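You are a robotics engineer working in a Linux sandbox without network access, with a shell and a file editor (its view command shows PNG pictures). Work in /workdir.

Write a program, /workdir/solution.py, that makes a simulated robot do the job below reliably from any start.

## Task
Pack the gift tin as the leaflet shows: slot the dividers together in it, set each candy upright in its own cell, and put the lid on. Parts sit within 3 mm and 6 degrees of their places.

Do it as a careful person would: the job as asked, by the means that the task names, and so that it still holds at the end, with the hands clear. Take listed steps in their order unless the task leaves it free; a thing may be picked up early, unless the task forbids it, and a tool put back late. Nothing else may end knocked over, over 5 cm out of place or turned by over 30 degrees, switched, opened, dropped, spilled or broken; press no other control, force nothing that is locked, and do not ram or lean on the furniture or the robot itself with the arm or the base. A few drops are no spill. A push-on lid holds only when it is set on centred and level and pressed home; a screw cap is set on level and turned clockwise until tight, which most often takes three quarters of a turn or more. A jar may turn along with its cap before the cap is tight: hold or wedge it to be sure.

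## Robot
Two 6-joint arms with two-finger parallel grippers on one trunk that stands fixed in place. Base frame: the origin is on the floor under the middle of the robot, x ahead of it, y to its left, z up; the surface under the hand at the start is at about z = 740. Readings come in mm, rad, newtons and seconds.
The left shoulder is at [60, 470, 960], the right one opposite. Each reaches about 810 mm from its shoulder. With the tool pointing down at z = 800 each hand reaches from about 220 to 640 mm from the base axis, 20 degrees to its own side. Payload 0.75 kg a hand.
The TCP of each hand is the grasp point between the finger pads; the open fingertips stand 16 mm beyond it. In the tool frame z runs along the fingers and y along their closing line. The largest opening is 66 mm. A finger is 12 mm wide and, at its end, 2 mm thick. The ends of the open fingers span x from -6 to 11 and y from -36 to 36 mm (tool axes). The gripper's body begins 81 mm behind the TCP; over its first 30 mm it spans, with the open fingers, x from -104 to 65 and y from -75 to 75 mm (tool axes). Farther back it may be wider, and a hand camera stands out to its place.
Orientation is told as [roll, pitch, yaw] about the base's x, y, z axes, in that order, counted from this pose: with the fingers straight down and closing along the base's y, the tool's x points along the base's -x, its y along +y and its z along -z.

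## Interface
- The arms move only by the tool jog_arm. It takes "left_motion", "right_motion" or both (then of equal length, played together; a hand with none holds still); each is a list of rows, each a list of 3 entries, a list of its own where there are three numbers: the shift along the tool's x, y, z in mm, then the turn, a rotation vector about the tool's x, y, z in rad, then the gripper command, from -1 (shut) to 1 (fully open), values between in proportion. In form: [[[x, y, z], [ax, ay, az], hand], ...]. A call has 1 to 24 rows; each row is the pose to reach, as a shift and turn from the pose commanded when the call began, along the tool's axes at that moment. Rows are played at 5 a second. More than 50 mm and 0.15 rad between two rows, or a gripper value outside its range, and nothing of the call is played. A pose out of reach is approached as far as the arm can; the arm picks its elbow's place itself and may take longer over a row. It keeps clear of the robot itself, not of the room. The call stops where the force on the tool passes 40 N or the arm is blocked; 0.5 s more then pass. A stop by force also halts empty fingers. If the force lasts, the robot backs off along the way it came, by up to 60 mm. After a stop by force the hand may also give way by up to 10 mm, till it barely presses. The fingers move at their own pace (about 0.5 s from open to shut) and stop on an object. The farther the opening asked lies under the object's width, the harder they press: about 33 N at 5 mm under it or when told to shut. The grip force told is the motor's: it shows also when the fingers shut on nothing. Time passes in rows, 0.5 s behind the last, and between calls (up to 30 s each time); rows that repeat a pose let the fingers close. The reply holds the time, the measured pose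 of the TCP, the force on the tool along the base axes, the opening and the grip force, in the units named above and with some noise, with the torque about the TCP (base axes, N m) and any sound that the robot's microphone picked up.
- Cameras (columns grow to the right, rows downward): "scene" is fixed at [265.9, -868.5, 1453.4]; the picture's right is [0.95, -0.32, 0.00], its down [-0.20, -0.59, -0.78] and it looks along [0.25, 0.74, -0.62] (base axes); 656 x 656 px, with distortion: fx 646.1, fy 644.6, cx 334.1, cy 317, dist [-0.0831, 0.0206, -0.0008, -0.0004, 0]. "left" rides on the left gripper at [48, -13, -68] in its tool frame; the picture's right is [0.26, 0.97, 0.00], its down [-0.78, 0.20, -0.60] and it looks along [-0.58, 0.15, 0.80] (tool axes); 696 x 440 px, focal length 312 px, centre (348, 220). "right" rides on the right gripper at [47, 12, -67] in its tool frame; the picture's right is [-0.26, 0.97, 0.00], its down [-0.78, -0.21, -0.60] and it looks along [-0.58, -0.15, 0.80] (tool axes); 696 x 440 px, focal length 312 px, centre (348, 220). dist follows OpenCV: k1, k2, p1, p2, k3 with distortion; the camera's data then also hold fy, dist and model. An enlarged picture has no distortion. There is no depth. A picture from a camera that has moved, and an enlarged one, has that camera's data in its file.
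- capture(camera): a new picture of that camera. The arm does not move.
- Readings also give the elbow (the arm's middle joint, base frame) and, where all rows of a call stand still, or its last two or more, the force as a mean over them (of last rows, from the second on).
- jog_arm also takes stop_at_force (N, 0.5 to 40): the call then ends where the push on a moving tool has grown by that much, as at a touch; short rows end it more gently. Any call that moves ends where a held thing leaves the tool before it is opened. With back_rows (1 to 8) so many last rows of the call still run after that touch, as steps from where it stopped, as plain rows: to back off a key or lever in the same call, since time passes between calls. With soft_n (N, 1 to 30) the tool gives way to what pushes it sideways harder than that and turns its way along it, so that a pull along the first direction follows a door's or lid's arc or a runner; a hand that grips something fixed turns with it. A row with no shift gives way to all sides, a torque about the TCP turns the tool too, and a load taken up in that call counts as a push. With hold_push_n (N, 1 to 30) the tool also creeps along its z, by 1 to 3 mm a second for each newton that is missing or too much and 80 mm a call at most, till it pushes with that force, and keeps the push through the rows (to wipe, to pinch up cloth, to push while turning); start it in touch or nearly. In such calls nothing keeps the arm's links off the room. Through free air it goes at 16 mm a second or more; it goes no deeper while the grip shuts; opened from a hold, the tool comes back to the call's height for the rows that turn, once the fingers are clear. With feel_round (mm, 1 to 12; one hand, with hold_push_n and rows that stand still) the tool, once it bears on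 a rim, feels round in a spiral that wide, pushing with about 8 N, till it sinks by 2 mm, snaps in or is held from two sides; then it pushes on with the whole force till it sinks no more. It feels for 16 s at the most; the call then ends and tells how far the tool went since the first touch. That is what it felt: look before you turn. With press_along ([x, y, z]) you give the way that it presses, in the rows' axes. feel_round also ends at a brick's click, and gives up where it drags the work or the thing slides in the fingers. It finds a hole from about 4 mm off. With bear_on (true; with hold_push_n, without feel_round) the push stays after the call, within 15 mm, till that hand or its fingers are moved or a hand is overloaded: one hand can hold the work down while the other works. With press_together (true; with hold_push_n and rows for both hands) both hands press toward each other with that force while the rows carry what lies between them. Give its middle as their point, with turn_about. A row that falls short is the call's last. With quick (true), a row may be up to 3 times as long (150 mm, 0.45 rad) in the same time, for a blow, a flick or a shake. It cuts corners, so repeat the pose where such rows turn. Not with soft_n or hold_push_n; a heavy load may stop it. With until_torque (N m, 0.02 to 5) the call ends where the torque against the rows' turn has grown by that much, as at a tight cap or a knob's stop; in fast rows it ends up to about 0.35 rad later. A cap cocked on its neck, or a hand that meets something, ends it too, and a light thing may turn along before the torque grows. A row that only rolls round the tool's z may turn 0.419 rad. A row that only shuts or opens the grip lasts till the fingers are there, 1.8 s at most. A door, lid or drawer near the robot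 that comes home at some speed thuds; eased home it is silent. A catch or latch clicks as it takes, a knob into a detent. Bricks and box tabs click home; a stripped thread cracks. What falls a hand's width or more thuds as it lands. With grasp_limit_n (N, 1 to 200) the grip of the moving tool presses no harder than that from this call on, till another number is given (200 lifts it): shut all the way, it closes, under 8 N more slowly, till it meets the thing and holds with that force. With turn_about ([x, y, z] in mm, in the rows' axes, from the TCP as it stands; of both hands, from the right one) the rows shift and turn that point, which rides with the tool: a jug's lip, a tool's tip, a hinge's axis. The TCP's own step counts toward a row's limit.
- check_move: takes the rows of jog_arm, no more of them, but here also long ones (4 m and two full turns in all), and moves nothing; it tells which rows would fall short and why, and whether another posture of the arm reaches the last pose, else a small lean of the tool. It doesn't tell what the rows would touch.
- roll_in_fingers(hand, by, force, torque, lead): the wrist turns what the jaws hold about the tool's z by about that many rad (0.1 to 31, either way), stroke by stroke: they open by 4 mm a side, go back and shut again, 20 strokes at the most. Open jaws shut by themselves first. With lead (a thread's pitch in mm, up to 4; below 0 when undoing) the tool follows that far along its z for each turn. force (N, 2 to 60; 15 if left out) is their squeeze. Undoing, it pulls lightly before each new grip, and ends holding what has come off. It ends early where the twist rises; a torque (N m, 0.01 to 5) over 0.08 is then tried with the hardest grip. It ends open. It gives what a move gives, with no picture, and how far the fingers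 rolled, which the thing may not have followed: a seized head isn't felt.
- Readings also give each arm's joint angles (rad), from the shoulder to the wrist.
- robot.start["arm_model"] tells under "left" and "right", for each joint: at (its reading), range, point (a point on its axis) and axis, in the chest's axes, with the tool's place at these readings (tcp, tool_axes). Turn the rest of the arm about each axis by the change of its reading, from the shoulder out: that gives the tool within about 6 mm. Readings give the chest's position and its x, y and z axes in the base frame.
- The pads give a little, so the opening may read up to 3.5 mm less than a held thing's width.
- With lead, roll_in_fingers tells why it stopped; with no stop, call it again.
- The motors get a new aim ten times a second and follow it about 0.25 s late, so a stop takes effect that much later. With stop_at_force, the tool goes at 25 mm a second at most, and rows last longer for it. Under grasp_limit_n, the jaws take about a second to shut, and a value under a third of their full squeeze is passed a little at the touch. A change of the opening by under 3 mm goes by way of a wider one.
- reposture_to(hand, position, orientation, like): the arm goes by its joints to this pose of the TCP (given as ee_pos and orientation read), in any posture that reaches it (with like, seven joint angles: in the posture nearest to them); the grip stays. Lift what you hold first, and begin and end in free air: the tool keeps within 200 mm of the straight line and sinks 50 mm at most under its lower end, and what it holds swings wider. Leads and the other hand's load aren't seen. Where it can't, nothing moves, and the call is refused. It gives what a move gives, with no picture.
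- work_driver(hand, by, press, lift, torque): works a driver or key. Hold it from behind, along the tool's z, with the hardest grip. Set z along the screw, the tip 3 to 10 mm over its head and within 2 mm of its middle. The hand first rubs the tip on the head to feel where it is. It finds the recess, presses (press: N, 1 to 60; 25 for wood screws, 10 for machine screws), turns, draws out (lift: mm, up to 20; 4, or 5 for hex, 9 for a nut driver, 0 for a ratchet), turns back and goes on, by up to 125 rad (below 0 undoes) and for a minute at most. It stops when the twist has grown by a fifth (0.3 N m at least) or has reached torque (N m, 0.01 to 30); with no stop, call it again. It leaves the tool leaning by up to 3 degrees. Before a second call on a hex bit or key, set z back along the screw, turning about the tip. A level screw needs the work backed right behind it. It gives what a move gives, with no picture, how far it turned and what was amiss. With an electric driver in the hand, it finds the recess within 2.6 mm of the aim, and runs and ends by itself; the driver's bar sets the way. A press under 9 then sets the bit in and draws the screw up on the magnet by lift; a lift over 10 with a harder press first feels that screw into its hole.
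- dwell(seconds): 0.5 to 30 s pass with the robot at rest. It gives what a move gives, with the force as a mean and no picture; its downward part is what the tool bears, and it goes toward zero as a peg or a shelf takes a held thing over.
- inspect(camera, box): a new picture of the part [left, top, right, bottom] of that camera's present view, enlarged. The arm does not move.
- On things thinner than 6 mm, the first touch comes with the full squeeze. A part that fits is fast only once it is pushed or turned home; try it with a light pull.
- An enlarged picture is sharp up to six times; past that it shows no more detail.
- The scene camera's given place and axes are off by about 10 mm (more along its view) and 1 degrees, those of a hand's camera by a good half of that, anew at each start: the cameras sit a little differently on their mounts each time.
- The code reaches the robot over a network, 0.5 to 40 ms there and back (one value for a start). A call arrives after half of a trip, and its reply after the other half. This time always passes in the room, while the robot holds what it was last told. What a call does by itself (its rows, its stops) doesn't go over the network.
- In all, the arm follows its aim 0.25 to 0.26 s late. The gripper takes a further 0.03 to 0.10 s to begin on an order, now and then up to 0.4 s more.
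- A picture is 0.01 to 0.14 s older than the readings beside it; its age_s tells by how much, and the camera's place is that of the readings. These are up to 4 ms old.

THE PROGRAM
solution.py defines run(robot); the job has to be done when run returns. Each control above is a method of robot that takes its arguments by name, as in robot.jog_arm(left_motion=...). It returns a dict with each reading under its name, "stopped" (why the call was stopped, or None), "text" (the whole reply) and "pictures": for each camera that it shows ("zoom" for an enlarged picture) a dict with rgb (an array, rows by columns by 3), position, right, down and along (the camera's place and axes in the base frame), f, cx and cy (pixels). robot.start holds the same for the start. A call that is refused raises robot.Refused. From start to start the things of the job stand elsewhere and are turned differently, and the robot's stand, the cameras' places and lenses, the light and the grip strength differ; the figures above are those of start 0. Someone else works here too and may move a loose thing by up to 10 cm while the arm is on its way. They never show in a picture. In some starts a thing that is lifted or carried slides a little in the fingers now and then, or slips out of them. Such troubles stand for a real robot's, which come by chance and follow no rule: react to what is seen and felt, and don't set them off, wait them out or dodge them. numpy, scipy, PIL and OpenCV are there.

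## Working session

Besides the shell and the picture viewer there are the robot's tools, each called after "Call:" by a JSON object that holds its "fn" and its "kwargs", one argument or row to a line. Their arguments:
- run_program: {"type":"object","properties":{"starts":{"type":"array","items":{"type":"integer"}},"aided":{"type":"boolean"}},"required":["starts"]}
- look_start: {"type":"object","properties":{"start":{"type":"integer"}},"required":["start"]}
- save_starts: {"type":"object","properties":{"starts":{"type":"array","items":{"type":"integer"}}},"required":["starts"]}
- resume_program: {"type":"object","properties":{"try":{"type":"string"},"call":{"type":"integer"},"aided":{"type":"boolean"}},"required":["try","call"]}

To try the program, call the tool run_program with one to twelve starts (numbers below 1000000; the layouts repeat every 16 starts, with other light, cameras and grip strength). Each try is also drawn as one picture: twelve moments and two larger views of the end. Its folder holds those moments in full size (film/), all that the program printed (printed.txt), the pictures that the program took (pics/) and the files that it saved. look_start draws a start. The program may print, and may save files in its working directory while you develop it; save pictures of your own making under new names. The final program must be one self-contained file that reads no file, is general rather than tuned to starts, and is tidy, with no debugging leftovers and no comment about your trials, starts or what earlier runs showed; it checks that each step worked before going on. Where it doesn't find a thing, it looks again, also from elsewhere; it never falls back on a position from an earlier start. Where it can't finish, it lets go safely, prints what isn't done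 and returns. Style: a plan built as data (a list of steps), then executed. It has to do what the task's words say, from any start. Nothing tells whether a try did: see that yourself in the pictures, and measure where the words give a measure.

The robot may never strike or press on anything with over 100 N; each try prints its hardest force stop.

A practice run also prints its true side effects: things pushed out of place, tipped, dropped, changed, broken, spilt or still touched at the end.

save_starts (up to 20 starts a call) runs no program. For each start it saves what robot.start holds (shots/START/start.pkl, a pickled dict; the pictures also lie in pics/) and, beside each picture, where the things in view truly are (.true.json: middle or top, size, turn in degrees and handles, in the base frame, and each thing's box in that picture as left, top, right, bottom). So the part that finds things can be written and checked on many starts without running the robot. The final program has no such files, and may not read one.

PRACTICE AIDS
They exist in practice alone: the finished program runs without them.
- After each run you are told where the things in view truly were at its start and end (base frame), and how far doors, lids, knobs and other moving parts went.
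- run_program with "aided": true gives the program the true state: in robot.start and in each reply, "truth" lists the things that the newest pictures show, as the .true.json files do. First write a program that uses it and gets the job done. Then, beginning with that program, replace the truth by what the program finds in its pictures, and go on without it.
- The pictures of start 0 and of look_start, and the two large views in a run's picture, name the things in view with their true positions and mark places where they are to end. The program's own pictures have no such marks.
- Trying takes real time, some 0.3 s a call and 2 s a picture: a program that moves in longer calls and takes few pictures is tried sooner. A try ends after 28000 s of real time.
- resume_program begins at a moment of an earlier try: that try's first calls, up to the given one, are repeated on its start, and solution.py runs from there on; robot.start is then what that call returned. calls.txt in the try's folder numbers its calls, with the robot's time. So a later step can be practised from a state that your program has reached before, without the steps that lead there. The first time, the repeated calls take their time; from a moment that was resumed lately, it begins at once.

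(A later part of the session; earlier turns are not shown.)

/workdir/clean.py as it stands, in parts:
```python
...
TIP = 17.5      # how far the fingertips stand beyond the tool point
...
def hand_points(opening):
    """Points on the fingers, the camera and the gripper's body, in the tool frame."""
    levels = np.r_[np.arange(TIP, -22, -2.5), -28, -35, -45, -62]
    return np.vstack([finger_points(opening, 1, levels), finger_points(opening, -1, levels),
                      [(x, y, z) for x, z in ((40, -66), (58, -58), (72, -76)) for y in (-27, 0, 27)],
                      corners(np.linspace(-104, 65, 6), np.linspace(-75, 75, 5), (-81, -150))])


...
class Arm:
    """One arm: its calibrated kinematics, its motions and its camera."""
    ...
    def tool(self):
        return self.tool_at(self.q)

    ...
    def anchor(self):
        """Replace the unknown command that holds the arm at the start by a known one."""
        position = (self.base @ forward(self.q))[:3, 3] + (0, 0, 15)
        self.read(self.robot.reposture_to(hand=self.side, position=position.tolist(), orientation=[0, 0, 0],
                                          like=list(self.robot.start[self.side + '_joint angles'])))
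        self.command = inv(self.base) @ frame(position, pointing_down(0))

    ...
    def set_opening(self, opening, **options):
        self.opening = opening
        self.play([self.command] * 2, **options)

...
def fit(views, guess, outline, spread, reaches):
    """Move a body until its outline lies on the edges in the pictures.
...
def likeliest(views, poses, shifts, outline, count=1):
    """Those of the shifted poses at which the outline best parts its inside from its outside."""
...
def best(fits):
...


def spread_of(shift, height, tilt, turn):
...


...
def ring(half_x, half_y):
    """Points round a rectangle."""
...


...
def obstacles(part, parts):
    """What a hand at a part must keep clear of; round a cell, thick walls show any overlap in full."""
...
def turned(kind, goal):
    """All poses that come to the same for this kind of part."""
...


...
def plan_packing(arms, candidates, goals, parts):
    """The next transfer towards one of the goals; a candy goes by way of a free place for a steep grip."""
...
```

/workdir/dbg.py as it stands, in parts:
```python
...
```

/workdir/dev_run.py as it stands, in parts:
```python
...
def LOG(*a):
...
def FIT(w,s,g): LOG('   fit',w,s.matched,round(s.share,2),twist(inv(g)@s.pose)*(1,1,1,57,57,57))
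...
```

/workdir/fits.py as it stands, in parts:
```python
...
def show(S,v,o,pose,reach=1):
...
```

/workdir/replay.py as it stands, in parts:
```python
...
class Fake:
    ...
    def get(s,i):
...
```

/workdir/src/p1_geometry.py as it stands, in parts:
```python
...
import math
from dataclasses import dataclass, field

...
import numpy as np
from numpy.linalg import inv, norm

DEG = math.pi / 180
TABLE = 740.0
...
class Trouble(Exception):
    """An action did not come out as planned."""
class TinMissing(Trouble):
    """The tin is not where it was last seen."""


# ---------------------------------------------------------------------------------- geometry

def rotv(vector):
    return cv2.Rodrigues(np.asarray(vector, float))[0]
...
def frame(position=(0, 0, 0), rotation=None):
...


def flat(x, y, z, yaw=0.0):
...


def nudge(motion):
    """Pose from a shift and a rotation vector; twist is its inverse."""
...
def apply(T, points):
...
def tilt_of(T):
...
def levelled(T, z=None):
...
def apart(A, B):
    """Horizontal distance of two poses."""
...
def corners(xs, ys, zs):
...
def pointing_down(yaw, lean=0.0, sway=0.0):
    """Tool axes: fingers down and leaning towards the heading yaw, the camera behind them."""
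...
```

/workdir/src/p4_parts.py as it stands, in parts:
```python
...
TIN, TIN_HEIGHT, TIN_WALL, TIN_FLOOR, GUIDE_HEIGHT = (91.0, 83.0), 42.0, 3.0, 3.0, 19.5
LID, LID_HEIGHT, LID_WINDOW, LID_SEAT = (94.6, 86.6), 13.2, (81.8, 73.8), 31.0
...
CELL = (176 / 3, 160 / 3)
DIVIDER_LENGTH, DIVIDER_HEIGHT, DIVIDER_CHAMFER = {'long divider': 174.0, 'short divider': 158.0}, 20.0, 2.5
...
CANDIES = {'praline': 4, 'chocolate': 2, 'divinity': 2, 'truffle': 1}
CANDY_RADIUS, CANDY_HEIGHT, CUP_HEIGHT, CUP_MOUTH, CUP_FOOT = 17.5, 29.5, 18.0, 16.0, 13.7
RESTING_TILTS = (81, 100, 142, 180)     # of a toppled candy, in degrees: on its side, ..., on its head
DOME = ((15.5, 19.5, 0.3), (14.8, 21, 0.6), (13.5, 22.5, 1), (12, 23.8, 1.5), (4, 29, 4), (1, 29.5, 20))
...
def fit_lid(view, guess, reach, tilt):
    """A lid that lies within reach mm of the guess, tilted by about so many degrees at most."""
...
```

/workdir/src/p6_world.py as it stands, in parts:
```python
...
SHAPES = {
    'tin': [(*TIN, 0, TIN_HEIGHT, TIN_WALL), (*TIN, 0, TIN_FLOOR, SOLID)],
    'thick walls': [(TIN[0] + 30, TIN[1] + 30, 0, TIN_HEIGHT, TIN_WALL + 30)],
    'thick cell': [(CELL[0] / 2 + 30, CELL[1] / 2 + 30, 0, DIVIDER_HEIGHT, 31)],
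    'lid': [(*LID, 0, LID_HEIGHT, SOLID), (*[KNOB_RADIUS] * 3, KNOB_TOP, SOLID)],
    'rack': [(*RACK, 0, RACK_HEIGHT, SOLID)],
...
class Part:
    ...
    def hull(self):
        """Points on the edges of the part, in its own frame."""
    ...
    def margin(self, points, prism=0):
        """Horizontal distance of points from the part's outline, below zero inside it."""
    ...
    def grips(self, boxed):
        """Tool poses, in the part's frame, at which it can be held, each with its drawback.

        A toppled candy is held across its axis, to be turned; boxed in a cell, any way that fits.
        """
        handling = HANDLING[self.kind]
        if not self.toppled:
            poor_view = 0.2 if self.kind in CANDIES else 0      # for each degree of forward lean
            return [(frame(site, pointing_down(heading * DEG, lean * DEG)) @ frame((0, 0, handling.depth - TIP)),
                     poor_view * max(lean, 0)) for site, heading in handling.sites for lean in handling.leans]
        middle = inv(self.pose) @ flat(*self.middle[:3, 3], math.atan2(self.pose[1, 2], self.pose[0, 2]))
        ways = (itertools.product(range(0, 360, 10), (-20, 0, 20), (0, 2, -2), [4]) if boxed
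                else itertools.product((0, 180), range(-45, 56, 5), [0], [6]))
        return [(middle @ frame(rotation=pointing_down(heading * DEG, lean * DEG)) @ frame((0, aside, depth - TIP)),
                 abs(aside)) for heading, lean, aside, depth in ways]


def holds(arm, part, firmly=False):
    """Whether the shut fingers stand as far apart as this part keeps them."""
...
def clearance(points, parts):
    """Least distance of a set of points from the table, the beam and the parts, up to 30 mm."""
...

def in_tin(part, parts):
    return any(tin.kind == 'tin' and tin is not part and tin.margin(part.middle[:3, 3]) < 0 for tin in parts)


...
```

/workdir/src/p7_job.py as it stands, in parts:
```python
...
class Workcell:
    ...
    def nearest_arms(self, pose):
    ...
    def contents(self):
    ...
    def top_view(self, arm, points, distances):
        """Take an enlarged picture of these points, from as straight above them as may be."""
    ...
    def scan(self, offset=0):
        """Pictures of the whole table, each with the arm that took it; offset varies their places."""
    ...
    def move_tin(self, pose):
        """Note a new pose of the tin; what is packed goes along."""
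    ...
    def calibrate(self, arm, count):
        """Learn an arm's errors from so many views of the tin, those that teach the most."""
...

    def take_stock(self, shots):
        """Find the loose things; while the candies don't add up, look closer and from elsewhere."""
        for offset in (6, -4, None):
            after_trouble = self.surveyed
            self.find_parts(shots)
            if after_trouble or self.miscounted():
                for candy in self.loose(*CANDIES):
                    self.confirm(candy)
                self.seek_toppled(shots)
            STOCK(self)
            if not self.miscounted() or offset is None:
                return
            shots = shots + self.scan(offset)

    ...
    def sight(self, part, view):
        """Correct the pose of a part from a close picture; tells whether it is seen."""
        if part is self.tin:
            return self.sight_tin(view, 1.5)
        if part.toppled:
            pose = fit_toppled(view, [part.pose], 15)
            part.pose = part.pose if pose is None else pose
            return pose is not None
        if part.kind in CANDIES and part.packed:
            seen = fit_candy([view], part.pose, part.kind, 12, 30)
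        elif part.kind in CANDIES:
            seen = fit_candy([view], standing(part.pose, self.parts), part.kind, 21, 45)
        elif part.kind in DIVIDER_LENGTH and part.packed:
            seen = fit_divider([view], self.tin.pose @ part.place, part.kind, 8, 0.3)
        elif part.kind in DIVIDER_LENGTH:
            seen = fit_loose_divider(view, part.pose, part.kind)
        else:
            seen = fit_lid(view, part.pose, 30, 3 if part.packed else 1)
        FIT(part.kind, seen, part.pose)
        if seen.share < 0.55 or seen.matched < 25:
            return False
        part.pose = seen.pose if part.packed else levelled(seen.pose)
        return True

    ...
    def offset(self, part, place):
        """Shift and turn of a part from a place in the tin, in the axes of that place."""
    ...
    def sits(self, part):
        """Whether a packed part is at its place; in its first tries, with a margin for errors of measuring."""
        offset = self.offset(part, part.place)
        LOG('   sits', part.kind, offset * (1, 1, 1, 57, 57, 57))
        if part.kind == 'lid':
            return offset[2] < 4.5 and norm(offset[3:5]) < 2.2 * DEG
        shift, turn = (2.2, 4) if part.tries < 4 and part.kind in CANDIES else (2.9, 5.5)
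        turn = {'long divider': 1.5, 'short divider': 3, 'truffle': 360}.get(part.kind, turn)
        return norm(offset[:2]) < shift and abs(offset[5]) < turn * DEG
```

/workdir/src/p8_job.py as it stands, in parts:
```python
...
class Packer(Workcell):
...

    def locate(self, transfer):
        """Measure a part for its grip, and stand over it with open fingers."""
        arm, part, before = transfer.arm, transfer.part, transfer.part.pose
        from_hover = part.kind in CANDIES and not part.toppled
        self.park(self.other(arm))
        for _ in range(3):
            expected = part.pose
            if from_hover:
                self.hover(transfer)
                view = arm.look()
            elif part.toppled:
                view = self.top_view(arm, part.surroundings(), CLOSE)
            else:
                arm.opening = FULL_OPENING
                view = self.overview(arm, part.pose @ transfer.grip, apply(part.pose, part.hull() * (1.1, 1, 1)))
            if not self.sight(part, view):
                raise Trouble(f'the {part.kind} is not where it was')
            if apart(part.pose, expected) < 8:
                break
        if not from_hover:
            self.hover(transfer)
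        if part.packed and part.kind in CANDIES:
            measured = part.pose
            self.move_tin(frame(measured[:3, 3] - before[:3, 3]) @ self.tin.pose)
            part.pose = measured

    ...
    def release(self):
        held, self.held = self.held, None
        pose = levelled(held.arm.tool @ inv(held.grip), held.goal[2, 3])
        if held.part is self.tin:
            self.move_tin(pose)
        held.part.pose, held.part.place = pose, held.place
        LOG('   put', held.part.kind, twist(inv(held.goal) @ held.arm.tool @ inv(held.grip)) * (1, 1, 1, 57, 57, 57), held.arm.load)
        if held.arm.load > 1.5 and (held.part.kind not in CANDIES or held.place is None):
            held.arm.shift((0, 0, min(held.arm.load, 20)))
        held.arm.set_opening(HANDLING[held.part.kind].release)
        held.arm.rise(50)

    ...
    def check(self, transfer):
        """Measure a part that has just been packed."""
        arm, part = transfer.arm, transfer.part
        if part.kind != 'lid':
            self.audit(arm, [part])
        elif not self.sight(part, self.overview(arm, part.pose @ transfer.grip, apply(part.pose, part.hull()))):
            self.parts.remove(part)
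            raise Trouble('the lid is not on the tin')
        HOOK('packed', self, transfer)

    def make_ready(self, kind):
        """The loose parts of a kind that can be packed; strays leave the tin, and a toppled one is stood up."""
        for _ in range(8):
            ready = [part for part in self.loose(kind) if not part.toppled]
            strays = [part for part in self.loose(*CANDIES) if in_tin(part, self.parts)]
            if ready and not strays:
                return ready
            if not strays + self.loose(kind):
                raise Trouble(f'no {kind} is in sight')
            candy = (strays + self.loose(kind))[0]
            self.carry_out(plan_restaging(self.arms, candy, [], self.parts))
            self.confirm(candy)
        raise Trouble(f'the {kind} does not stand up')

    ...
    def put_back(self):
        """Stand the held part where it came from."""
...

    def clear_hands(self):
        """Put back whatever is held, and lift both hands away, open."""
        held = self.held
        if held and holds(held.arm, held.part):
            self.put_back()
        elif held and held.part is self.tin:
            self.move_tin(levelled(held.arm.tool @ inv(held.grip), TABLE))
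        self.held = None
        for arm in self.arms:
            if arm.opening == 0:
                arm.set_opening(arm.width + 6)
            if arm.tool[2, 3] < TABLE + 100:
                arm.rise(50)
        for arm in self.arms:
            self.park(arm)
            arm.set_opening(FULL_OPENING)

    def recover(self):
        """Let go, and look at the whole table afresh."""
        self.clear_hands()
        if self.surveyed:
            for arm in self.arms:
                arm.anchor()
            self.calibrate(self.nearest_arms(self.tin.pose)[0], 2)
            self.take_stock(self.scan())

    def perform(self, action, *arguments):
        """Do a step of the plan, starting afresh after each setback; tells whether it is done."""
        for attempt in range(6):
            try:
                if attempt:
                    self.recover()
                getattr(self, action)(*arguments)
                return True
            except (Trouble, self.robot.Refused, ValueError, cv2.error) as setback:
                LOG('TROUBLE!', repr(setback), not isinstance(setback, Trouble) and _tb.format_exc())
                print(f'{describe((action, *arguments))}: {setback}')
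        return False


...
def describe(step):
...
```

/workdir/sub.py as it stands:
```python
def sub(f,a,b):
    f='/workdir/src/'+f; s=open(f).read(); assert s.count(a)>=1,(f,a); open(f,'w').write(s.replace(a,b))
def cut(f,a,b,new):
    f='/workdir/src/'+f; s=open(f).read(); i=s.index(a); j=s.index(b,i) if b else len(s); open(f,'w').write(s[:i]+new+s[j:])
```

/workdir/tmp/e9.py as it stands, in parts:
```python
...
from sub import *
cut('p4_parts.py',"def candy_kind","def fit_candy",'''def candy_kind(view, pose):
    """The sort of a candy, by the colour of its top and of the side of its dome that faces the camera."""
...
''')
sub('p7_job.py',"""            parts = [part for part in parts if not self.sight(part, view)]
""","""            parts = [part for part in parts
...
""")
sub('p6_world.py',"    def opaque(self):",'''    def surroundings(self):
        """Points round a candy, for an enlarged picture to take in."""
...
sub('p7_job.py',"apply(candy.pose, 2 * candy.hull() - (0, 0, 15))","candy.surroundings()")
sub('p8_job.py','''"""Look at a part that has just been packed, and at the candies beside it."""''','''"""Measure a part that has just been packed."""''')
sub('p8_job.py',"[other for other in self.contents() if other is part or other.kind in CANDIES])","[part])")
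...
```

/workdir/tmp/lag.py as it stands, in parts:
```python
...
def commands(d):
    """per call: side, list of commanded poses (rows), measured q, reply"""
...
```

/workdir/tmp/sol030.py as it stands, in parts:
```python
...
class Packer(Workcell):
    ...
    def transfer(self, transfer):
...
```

```bash
cd /workdir && cat > tmp/ed1.py <<'EOF'
import sys; sys.path.insert(0,'/workdir')
from sub import *
sub('p1_geometry.py','from dataclasses import dataclass, field','from dataclasses import dataclass')
sub('p1_geometry.py','''    """The tin is not where it was last seen."""
''','''    """The tin is not where it was last seen."""


class PartMissing(Trouble):
    """A part was not found in a search of the whole table."""
''')
sub('p4_parts.py','''RESTING_TILTS = (81, 100, 142, 180)     # of a toppled candy, in degrees: on its side, ..., on its head''',
 '''RESTING_TILTS = (81, 100, 142)      # of a toppled candy, in degrees: on its cup, its rim, its top''')
sub('p6_world.py','''            poor_view = 0.2 if self.kind in CANDIES else 0      # for each degree of forward lean
            return [(frame(site, pointing_down(heading * DEG, lean * DEG)) @ frame((0, 0, handling.depth - TIP)),
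                     poor_view * max(lean, 0)) for site, heading in handling.sites for lean in handling.leans]
''','''            poor_view = 0.2 if self.kind in CANDIES else 0      # for each degree of forward lean
            asides = [(0, 0)] + [(3, 0), (-3, 0), (0, 1.2), (0, -1.2)] * (boxed and self.kind in CANDIES)
            return [(frame(site, pointing_down(heading * DEG, lean * DEG)) @ frame((*aside, handling.depth - TIP)),
                     poor_view * max(lean, 0) + 2.5 * any(aside))
                    for (site, heading), lean, aside in itertools.product(handling.sites, handling.leans, asides)]
''')
sub('p8_job.py','''            if not self.sight(part, view):
                raise Trouble(f'the {part.kind} is not where it was')
''','''            if not self.sight(part, view):
                self.lose_sight(transfer)
                raise Trouble(f'the {part.kind} is not where it was')
''')
sub('p8_job.py','''    def locate(self, transfer):
''','''    def lose_sight(self, transfer):
        """Shun this grip; a candy or lid that was thought to be packed has to be sought anew."""
        transfer.arm.snags.append(transfer.part.pose @ transfer.grip)
        if transfer.part.packed and transfer.part.kind not in DIVIDER_LENGTH:
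            self.parts.remove(transfer.part)

    def locate(self, transfer):
''')
sub('p8_job.py','''raise Trouble(f'no {kind} is in sight')''','''raise PartMissing(f'no {kind} is in sight')''')
sub('p8_job.py','''        held = self.held
        if held and holds(held.arm, held.part):
            self.put_back()
        elif held and held.part is self.tin:
            self.move_tin(levelled(held.arm.tool @ inv(held.grip), TABLE))
        self.held = None
''','''        if self.held and holds(self.held.arm, self.held.part):
            self.put_back()
        elif self.held:
            self.note_slip()
''')
sub('p8_job.py','''    def clear_hands(self):
''','''    def note_slip(self):
        """The tin stands where it slipped from the fingers; a lid that slipped over it lies on its rim."""
        held, self.held = self.held, None
        pose = held.arm.tool @ inv(held.grip)
        if held.part is self.tin:
            self.move_tin(levelled(pose, TABLE))
        elif held.part.kind == 'lid' and apart(pose, self.tin.pose) < TIN[1]:
            held.part.pose, held.part.place = levelled(pose, TABLE + TIN_HEIGHT), held.place

    def clear_hands(self):
''')
sub('p8_job.py','''        """Let go, and look at the whole table afresh."""
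        self.clear_hands()
        if self.surveyed:
            for arm in self.arms:
                arm.anchor()
            self.calibrate(self.nearest_arms(self.tin.pose)[0], 2)
            self.take_stock(self.scan())
''','''        """Let go, and look at the whole table afresh unless everything is in or on the tin."""
        self.clear_hands()
        if self.surveyed:
            for arm in self.arms:
                arm.anchor()
            if all(part.kind != 'lid' for part in self.contents()):
                self.calibrate(self.nearest_arms(self.tin.pose)[0], 2)
                self.take_stock(self.scan())
''')
sub('p8_job.py','''        for attempt in range(6):
            try:
                if attempt:
                    self.recover()
''','''        setbacks = 0
        while setbacks < 6:
            try:
                if setbacks:
                    self.recover()
''')
sub('p8_job.py','''                print(f'{describe((action, *arguments))}: {setback}')
''','''                print(f'{describe((action, *arguments))}: {setback}')
                setbacks += 2 if isinstance(setback, PartMissing) else 1
''')
EOF
python tmp/ed1.py && python build.py dev_run.py dbg.py && cat > tmp/cg.py <<'EOF'
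import sys,time; sys.path.insert(0,'/workdir')
from tmp.w2 import *
for (x,y,yaw) in((400,0,0),(420,40,40),(380,-30,100)):
  tin=Part('tin',flat(x,y,TABLE,yaw*DEG)); parts=[tin]
  for k,i,j in JOB[:13]:
    pl=flat(i*CELL[0],j*CELL[1],3,90*DEG*(k=='short divider')); parts.append(Part(k,tin.pose@pl,pl))
  for idx in(5,9,6,11):
    c=parts[idx]; out=[]
    for d_ in((0,0),(3,0),(5.8,0),(0,3),(0,5.8),(5,5),(-5,0)):
        s=np.sign(c.place[:2,3]+1e-6); c.pose=tin.pose@c.place@flat(*(s*d_),0); t0=time.time()
        t=plan_packing(arms,[c],turned(c.kind,tin.pose@c.place),parts)
        if not t: out.append('FAIL'); continue
        room=clearance(apply(c.pose@t.grip,hand_points(39.)),obstacles(c,[p for p in parts if p is not c]))
        a=(inv(t.grip)@np.array([0,0,17.5,1]))[:2]
        out.append('%s room %.1f a%s %.0fs'%(d(t),room,a.round(1),time.time()-t0))
    c.pose=tin.pose@c.place; print(yaw,c.place[:2,3].round(),' | '.join(out),flush=True)
EOF
timeout 550 python tmp/cg.py
```

```text
0 [-59.  53.] l-15 room 1.5 a[0. 0.] 4s | l-15 room -1.3 a[0. 0.] 3s | l-10 room -0.2 a[3. 0.] 3s | l-15 room -0.7 a[0. 0.] 3s | r-20 room 0.2 a[ 0. -0.] 3s | l-15 room -2.5 a[0. 0.] 2s | l-15 room -0.7 a[0. 0.] 4s
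0 [59. 53.] l-15 room 1.5 a[ 0. -0.] 2s | r30 room -0.2 a[ 3. -0.] 2s | l-20 room -0.1 a[-0. -0.] 2s | l-20 room 0.6 a[-0.  0.] 2s | r30 room 0.5 a[ 3. -0.] 2s | l-15 room -2.5 a[ 0. -0.] 1s | l-15 room -0.7 a[ 0. -0.] 2s
0 [-59.   0.] l-15 room 1.5 a[0. 0.] 5s | l0 room 1.0 a[0. 0.] 5s | l0 room 1.0 a[0. 0.] 4s | r-20 room 2.0 a[-0. -0.] 5s | r-20 room 0.3 a[-0. -0.] 5s | r-10 room -1.4 a[0. 0.] 4s | l-10 room 1.5 a[-0. -0.] 6s
0 [ 0. 53.] l0 room 3.5 a[0. 0.] 4s | l0 room 0.7 a[0. 0.] 3s | l0 room -1.2 a[0. 0.] 3s | l0 room 3.5 a[0. 0.] 3s | l0 room 3.5 a[0. 0.] 3s | l0 room -0.4 a[0. 0.] 3s | l0 room -0.4 a[0. 0.] 3s
40 [-59.  53.] l-15 room 1.5 a[0. 0.] 3s | l-15 room -1.3 a[0. 0.] 3s | l-20 room -0.1 a[-0.  0.] 2s | l-15 room -0.7 a[0. 0.] 3s | l-15 room -2.9 a[0. 0.] 2s | l-15 room -2.5 a[0. 0.] 2s | l-15 room -0.7 a[0. 0.] 4s
40 [59. 53.] l-15 room 1.5 a[ 0. -0.] 2s | l-15 room -1.3 a[ 0. -0.] 2s | l-20 room -0.1 a[-0. -0.] 2s | l-15 room -0.7 a[ 0. -0.] 2s | l-15 room -2.9 a[ 0. -0.] 2s | l-15 room -2.5 a[ 0. -0.] 1s | l-15 room -0.7 a[ 0. -0.] 2s
40 [-59.   0.] l-15 room 1.5 a[0. 0.] 4s | l-10 room 0.6 a[-0. -0.] 4s | r10 room 0.8 a[0. 0.] 3s | l-15 room 0.7 a[0. 0.] 4s | l-15 room -1.5 a[0. 0.] 4s | l-10 room -0.8 a[-0.   1.2] 3s | l-10 room 1.5 a[-0. -0.] 5s
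40 [ 0. 53.] l0 room 3.5 a[0. 0.] 3s | l0 room 0.7 a[0. 0.] 3s | l0 room -1.2 a[0. 0.] 3s | l0 room 3.5 a[0. 0.] 3s | l0 room 3.5 a[0. 0.] 2s | l0 room -0.4 a[0. 0.] 3s | l0 room -0.4 a[0. 0.] 3s
100 [-59.  53.] r-15 room 1.5 a[0. 0.] 3s | r-20 room -0.1 a[-0. -0.] 3s | r-20 room -2.3 a[-0. -0.] 2s | r-20 room 0.6 a[-0. -0.] 2s | r-20 room 0.2 a[ 0. -0.] 2s | r-20 room -1.5 a[-0. -0.] 2s | r-15 room -0.7 a[0. 0.] 3s
100 [59. 53.] r-15 room 1.5 a[ 0. -0.] 4s | r-20 room -0.1 a[-0.  0.] 3s | r-20 room -0.1 a[-0. -0.] 3s | r-20 room 0.6 a[-0.  0.] 4s | r-20 room -1.7 a[-0.  0.] 3s | r-20 room -1.5 a[-0.  0.] 2s | r-15 room -0.7 a[ 0. -0.] 5s
100 [-59.   0.] r-15 room 1.5 a[0. 0.] 5s | r0 room 1.0 a[0. 0.] 4s | r0 room 1.0 a[0. 0.] 3s | r-15 room 0.7 a[0. 0.] 5s | r-10 room 1.3 a[ 3. -0.] 4s | r-10 room -1.4 a[0. 0.] 4s | r-10 room 1.5 a[0. 0.] 5s
100 [ 0. 53.] r0 room 3.5 a[0. 0.] 5s | r0 room 0.7 a[0. 0.] 5s | r-15 room 0.3 a[ 0. -0.] 5s | r0 room 3.5 a[0. 0.] 4s | r0 room 3.5 a[0. 0.] 4s | r0 room -0.4 a[0. 0.] 4s | r0 room -0.4 a[0. 0.] 5s
```

```bash
cd /workdir && cat > tmp/ed1.py <<'EOF'
import sys; sys.path.insert(0,'/workdir')
from sub import *
sub('p6_world.py','''            asides = [(0, 0)] + [(3, 0), (-3, 0), (0, 1.2), (0, -1.2)] * (boxed and self.kind in CANDIES)
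            return [(frame(site, pointing_down(heading * DEG, lean * DEG)) @ frame((*aside, handling.depth - TIP)),
                     poor_view * max(lean, 0) + 2.5 * any(aside))
                    for (site, heading), lean, aside in itertools.product(handling.sites, handling.leans, asides)]
''','''            return [(frame(site, pointing_down(heading * DEG, lean * DEG)) @ frame((0, 0, handling.depth - TIP)),
                     poor_view * max(lean, 0)) for site, heading in handling.sites for lean in handling.leans]
''')
EOF
python tmp/ed1.py; grep -v '~' runs/038_start94/notes.txt | sed -n '/== close/,$p' | grep -v 'TRUE\|confirm\|rack' | cut -c1-150 | head -40; echo; grep -h 'left the\|leaves\|slip\|stopped' runs/03[4-8]_*/notes.txt | grep -v INJECT | grep -v injected | cut -c1-120 | sed 's/^\[[0-9]*\] //' | sort | uniq -c | sort -rn | head
```

```text
[1067] == close
[1067] transfer left lid [614. 384.] -> [359.33  -6.86] lean 5 [-1.04  0.85  1.08  0.11  1.19 -0.31]
[1071]    fit lid 206 0.95 [ 0.96 -2.75 -0.08  0.3  -0.32 -0.96]
[1081]    gripped lid 24.7 [ 0.38 -0.48 -0.37  0.45  0.54 -0.22] [-1.27  0.69  0.01]
[1083]    fit held 68 0.86 [-0.12 -0.36  1.07  0.22 -0.17 -0.07]
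[1084] TROUBLE the left arm stopped: stopped in row 1 (left hand): the held thing left the tool; the commanded pose is now the measured one
[1084] TROUBLE! Trouble('the left arm stopped: stopped in row 1 (left hand): the held thing left the tool; the commanded pose is now the measured one'
[1095]    calib right 215 0.8
[1099]    calib right 152 0.97
[1155]    stock 
[1155] transfer left lid [614. 384.] -> [360.96  -5.36] lean 10 [-1.02  0.79  1.21  0.06  1.03  0.07]
[1159]    fit lid 210 0.93 [ 0.95 -1.49  0.12  0.2  -0.34  0.54]
[1168]    gripped lid 0.1 [ 0.79 -1.48 -0.28  0.05  0.19 -0.32] [ 0.7  -0.85  2.11]
[1168] TROUBLE! Trouble('the lid is not well in the fingers') False
[1179]    calib right 142 0.99
[1183]    calib right 331 0.93
[1239]    stock 
[1239] transfer left lid [662. 356.] -> [360.63  -5.75] lean 20 [-1.11  0.74  1.33  0.39  0.9  -0.9 ]
[1243]    fit lid 210 0.91 [ 2.48 -3.55  0.17  0.29 -0.3   1.73]
[1252]    gripped lid 24.8 [ 1.9  -0.47 -0.47 -0.31  0.44 -0.3 ] [-0.09 -0.27  0.13]
[1254]    fit held 69 0.88 [ 0.38  0.26  1.26  0.07  0.02 -0.06]
[1257]    fit tin 106 1.0 [-0.97  0.53  0.68  0.19  0.05  0.1 ]
[1259]    fit held 52 0.58 [ 0.17  3.5  -5.86  6.97  0.13 -0.01]
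[1260]    fit tin 22 0.48 [ 0.58 -0.06  0.28  0.01 -0.   -0.13]
[1260]    hover [-0.  0.  0.  0.  0.  0.]
[1277]    lid trimmed [ 0.39  0.25 14.96  0.1  -0.03 -0.36] 0.2
[1279]    lid touch [ 0.92 -0.41 13.03  0.03 -0.17 -0.5 ] 5.9
[1281]    lid wiggled [-0.69 -1.39 12.59 -0.24  0.36 -0.24] 7.1
[1282]    fit held 41 0.44 [ 0.91  5.07 -1.36  6.44 -1.01  0.  ]
[1282]    lid seen [-0.69 -1.39 12.59 -0.24  0.36 -0.24] 7.1
[1282] TROUBLE the lid rests on the rim
[1284]    fit held 45 0.47 [ 1.55  4.83 -3.56  6.34 -2.6  -0.17]
[1286]    fit tin 71 0.93 [-0.34  0.34  0.79  0.21  0.13 -0.1 ]
[1288]    fit held 49 0.53 [ 0.6   4.27 -1.5   7.04 -1.73  0.12]
[1289]    fit tin 23 0.44 [ 0.74 -0.03  0.28  0.    0.   -0.09]
[1289]    hover [ 0. -0.  0.  0.  0.  0.]
[1302]    lid trimmed [-0.01  0.59 15.04  0.26  0.07  0.25] 2.0
[1306]    lid touch [-1.13 -0.92 13.08 -0.05  0.34 -0.06] 6.2
[1309]    lid wiggled [-1.22 -1.23 12.94 -0.23  0.43  0.07] 7.8
[1310]    fit held 40 0.39 [ 1.07  5.13 -1.07  6.26 -1.21  0.11]

      3 TROUBLE the right arm stopped: out of reach
      2 TROUBLE the left arm stopped: out of reach
      1 TROUBLE! Trouble('the right arm stopped: stopped in row 5 (right hand): the held thing left the tool; the command
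      1 TROUBLE! Trouble('the right arm stopped: stopped in row 4 (right hand): the held thing left the tool; the commande
      1 TROUBLE! Trouble('the left arm stopped: stopped in row 5 (left hand): the held thing left the tool; the commanded 
      1 TROUBLE! Trouble('the left arm stopped: stopped in row 19 (left hand): the held thing left the tool; the commande
      1 TROUBLE! Trouble('the left arm stopped: stopped in row 14 (left hand): the held thing left the tool; the commande
      1 TROUBLE! Trouble('the left arm stopped: stopped in row 1 (left hand): the held thing left the tool; the commanded
      1 TROUBLE! Trouble('the left arm stopped: out of reach') False
      1 TROUBLE the right arm stopped: stopped in row 5 (right hand): the held thing left the tool; the commanded pose is
```

```bash
cd /workdir && cat > tmp/ed1.py <<'EOF'
import sys; sys.path.insert(0,'/workdir')
from sub import *
sub('p1_geometry.py','from numpy.linalg import inv, norm\n','from numpy.linalg import inv, norm\nfrom scipy.optimize import linprog\n')
sub('p6_world.py','''def in_tin(part, parts):
''','''def fallen(pose, parts):
    """The pose in which a lid comes to rest here: as low as the things under its skirt and top allow."""
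    underside = np.vstack([np.pad(ring(*LID)[::3], ((0, 0), (0, 1))),
                           corners(*(np.linspace(-side, side, 9) for side in LID_WINDOW), [TIN_HEIGHT - LID_SEAT])])
    ground = np.max([SHAPES[part.kind][0][3] * (part.margin(apply(pose, underside)) < 0)
                     for part in parts if part.kind in ('tin', 'rack', 'tray')], 0)
    plane = linprog((0, 0, 1), -underside * (1, 1, 0) - (0, 0, 1), underside[:, 2] - ground, bounds=(None, None)).x
    return levelled(pose, TABLE + plane[2]) @ nudge((0, 0, 0, plane[1], -plane[0], 0))


def fit_fallen_lid(view, guess, parts):
    """A lid that came down somewhere near the guess, perhaps on or against other things."""
    places, steps = np.arange(-60, 61, 20), np.arange(-9, 10, 2)
    poses = [fallen(guess @ flat(x, y, 0, yaw * DEG), parts) for x, y, yaw in corners(places, places, range(-18, 19, 3))]
    return best(fit([view], pose, lid_outline, spread_of(6, 8, 5, 3), (14, 10, 6, 4, 2, 1))
                for pose in likeliest([view], poses, corners(steps, steps, [0]), lid_outline, 20))


def in_tin(part, parts):
''')
sub('p7_job.py','''    def take_stock(self, shots):
''','''    def find_lid(self, lid):
        """Look from above for a lid that has been in the hand; strike it off if it does not show."""
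        self.parts.remove(lid)
        for arm in self.nearest_arms(lid.pose):
            view = self.top_view(arm, apply(lid.pose, lid.hull() * (1.5, 1.5, 1)), (320, 380))
            seen = fit_fallen_lid(view, levelled(lid.pose), self.parts)
            FIT('fallen', seen, lid.pose)
            if seen.share > 0.65 and seen.matched > 120:
                lid.pose = seen.pose
                self.parts.append(lid)
                return True
        return False

    def take_stock(self, shots):
''')
sub('p7_job.py','''            seen = fit_lid(view, part.pose, 30, 3 if part.packed else 1)''','''            seen = fit_lid(view, part.pose, 30, 3 if part.packed or tilt_of(part.pose) > 2 * DEG else 1)''')
sub('p7_job.py','''        part.pose = seen.pose if part.packed else levelled(seen.pose)''','''        part.pose = seen.pose if part.packed or tilt_of(seen.pose) > 2 * DEG else levelled(seen.pose)''')
sub('p7_job.py','''            return offset[2] < 4.5 and norm(offset[3:5]) < 2.2 * DEG''','''            return norm(offset[:2]) < 10 and offset[2] < 4.5 and norm(offset[3:5]) < 2.2 * DEG''')
sub('p8_job.py','''a candy or lid that was thought to be packed has to be sought anew."""''','''a candy that was thought to be packed has to be sought anew."""''')
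sub('p8_job.py','''        if transfer.part.packed and transfer.part.kind not in DIVIDER_LENGTH:''','''        if transfer.part.packed and transfer.part.kind in CANDIES:''')
sub('p8_job.py','''            self.parts.remove(part)
            raise Trouble('the lid is not on the tin')''','''            raise Trouble('the lid is not on the tin')''')
cut('p8_job.py','    def note_slip(self):','    def clear_hands(self):','''    def note_slip(self):
        """Note where the tin or the lid has slipped from the fingers; other parts are sought anew."""
        held, self.held = self.held, None
        pose = levelled(held.arm.tool @ inv(held.grip), TABLE)
        if held.part is self.tin:
            self.move_tin(pose)
        elif held.part.kind == 'lid':
            held.part.pose = fallen(pose, self.parts)

''')
cut('p8_job.py','    def recover(self):','    def perform(self','''    def recover(self):
        """Let go, and look at the whole table afresh unless only the lid has to be found again."""
        self.clear_hands()
        if self.surveyed:
            for arm in self.arms:
                arm.anchor()
            lids = [part for part in self.parts if part.kind == 'lid' and part.tries]
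            if not lids or not self.find_lid(lids[0]):
                self.calibrate(self.nearest_arms(self.tin.pose)[0], 2)
                self.take_stock(self.scan())

''')
EOF
python tmp/ed1.py && cat > tmp/inject3.py <<'EOF'
_INJ={}; _play=Arm.play; _pick=Packer.pick
def pick(self,t):
    if 'rng' not in _INJ:
        _INJ.update(P=self,n=0,rng=np.random.default_rng(int(abs(REC.start['left_ee_pos'][0]*10+REC.start['right_ee_pos'][1]*1000))))
    _INJ['count']=None; _pick(self,t)
    if t.part.kind=='lid':
        _INJ['n']+=1
        if _INJ['n']<=2: _INJ['count']=int(_INJ['rng'].choice([0,0,0,1,1,2,4]))
def play(self,commands,**o):
    P=_INJ.get('P')
    if P and P.held and P.held.arm is self and _INJ.get('count') is not None:
        _INJ['count']-=1
        if _INJ['count']<0:
            _INJ['count']=None; k=max(1,int(len(commands)*_INJ['rng'].uniform(0.3,1))); _play(self,commands[:k])
            p=(self.tool@inv(P.held.grip))[:3,3]; self.set_opening(41.); kind=P.held.part.kind
            LOG('INJECT',kind,'from',p,'in tin frame',apply(inv(P.tin.pose),p)); raise Trouble('injected slip')
    return _play(self,commands,**o)
Arm.play=play; Packer.pick=pick
EOF
python build.py dev_run.py tmp/inject3.py dbg.py && cat > tmp/fl.py <<'EOF'
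import sys,time; sys.path.insert(0,'/workdir')
from tools import *
tin=Part('tin',flat(0,0,TABLE))
for x,y,yaw in((0,0,0),(5,0,0),(10,10,0),(0,0,7),(40,20,10),(80,0,0),(100,0,0),(140,0,0),(170,30,20),(120,120,0),(250,0,0)):
    t=time.time(); T=fallen(flat(x,y,TABLE,yaw*DEG),[tin]); print(x,y,yaw,'z %.1f tilt %.1f'%(T[2,3]-TABLE,tilt_of(T)/DEG),T[:3,2].round(2),'%.4f'%(time.time()-t))
EOF
python tmp/fl.py; cat tools.py | head -20
```

```text
0 0 0 z 31.0 tilt 0.0 [0. 0. 1.] 0.0036
5 0 0 z 36.1 tilt 3.6 [0.06 0.   1.  ] 0.0024
10 10 0 z 40.7 tilt 6.8 [0.08 0.09 0.99] 0.0018
0 0 7 z 42.0 tilt 0.0 [0. 0. 1.] 0.0018
40 20 10 z 38.6 tilt 6.6 [0.08 0.09 0.99] 0.0017
80 0 0 z 31.0 tilt 6.7 [0.12 0.   0.99] 0.0016
100 0 0 z 25.5 tilt 15.4 [0.27 0.   0.96] 0.0017
140 0 0 z 21.0 tilt 12.7 [0.22 0.   0.98] 0.0016
170 30 20 z 22.0 tilt 12.4 [0.21 0.06 0.98] 0.0017
120 120 0 z 24.1 tilt 11.3 [0.12 0.16 0.98] 0.0017
250 0 0 z 0.0 tilt 0.0 [0. 0. 1.] 0.0017
import sys; sys.path.insert(0,'/workdir')
import clean as C
from clean import *
from dev import mont, pickle, glob, json
from replay import Fake, Done
np.set_printoptions(precision=2,suppress=True,linewidth=170)
def truths(log,upto=None):
    T={}
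    for n,k,r in log[:upto]:
        for t in r.get('truth') or []: T[(t['name'],tuple(t['centre']))]=t
    return list(T.values())
def named(T,n): return [t for t in T if n in t['name']]
def draw(v,pts=(),col=(0,255,0),im=None):
    if im is None:
        im=v.rgb.copy(); im[v.clear==0]=im[v.clear==0]*.8+(0,0,40); im=np.clip(im,0,255).astype(np.uint8)
    if len(pts):
        for u in v.pixels(np.asarray(pts,float)):
            if abs(u).max()<3000: cv2.circle(im,tuple(np.round(u*8).astype(int).tolist()),6,col,-1,cv2.LINE_AA,3)
    return im
def shots(s):
```

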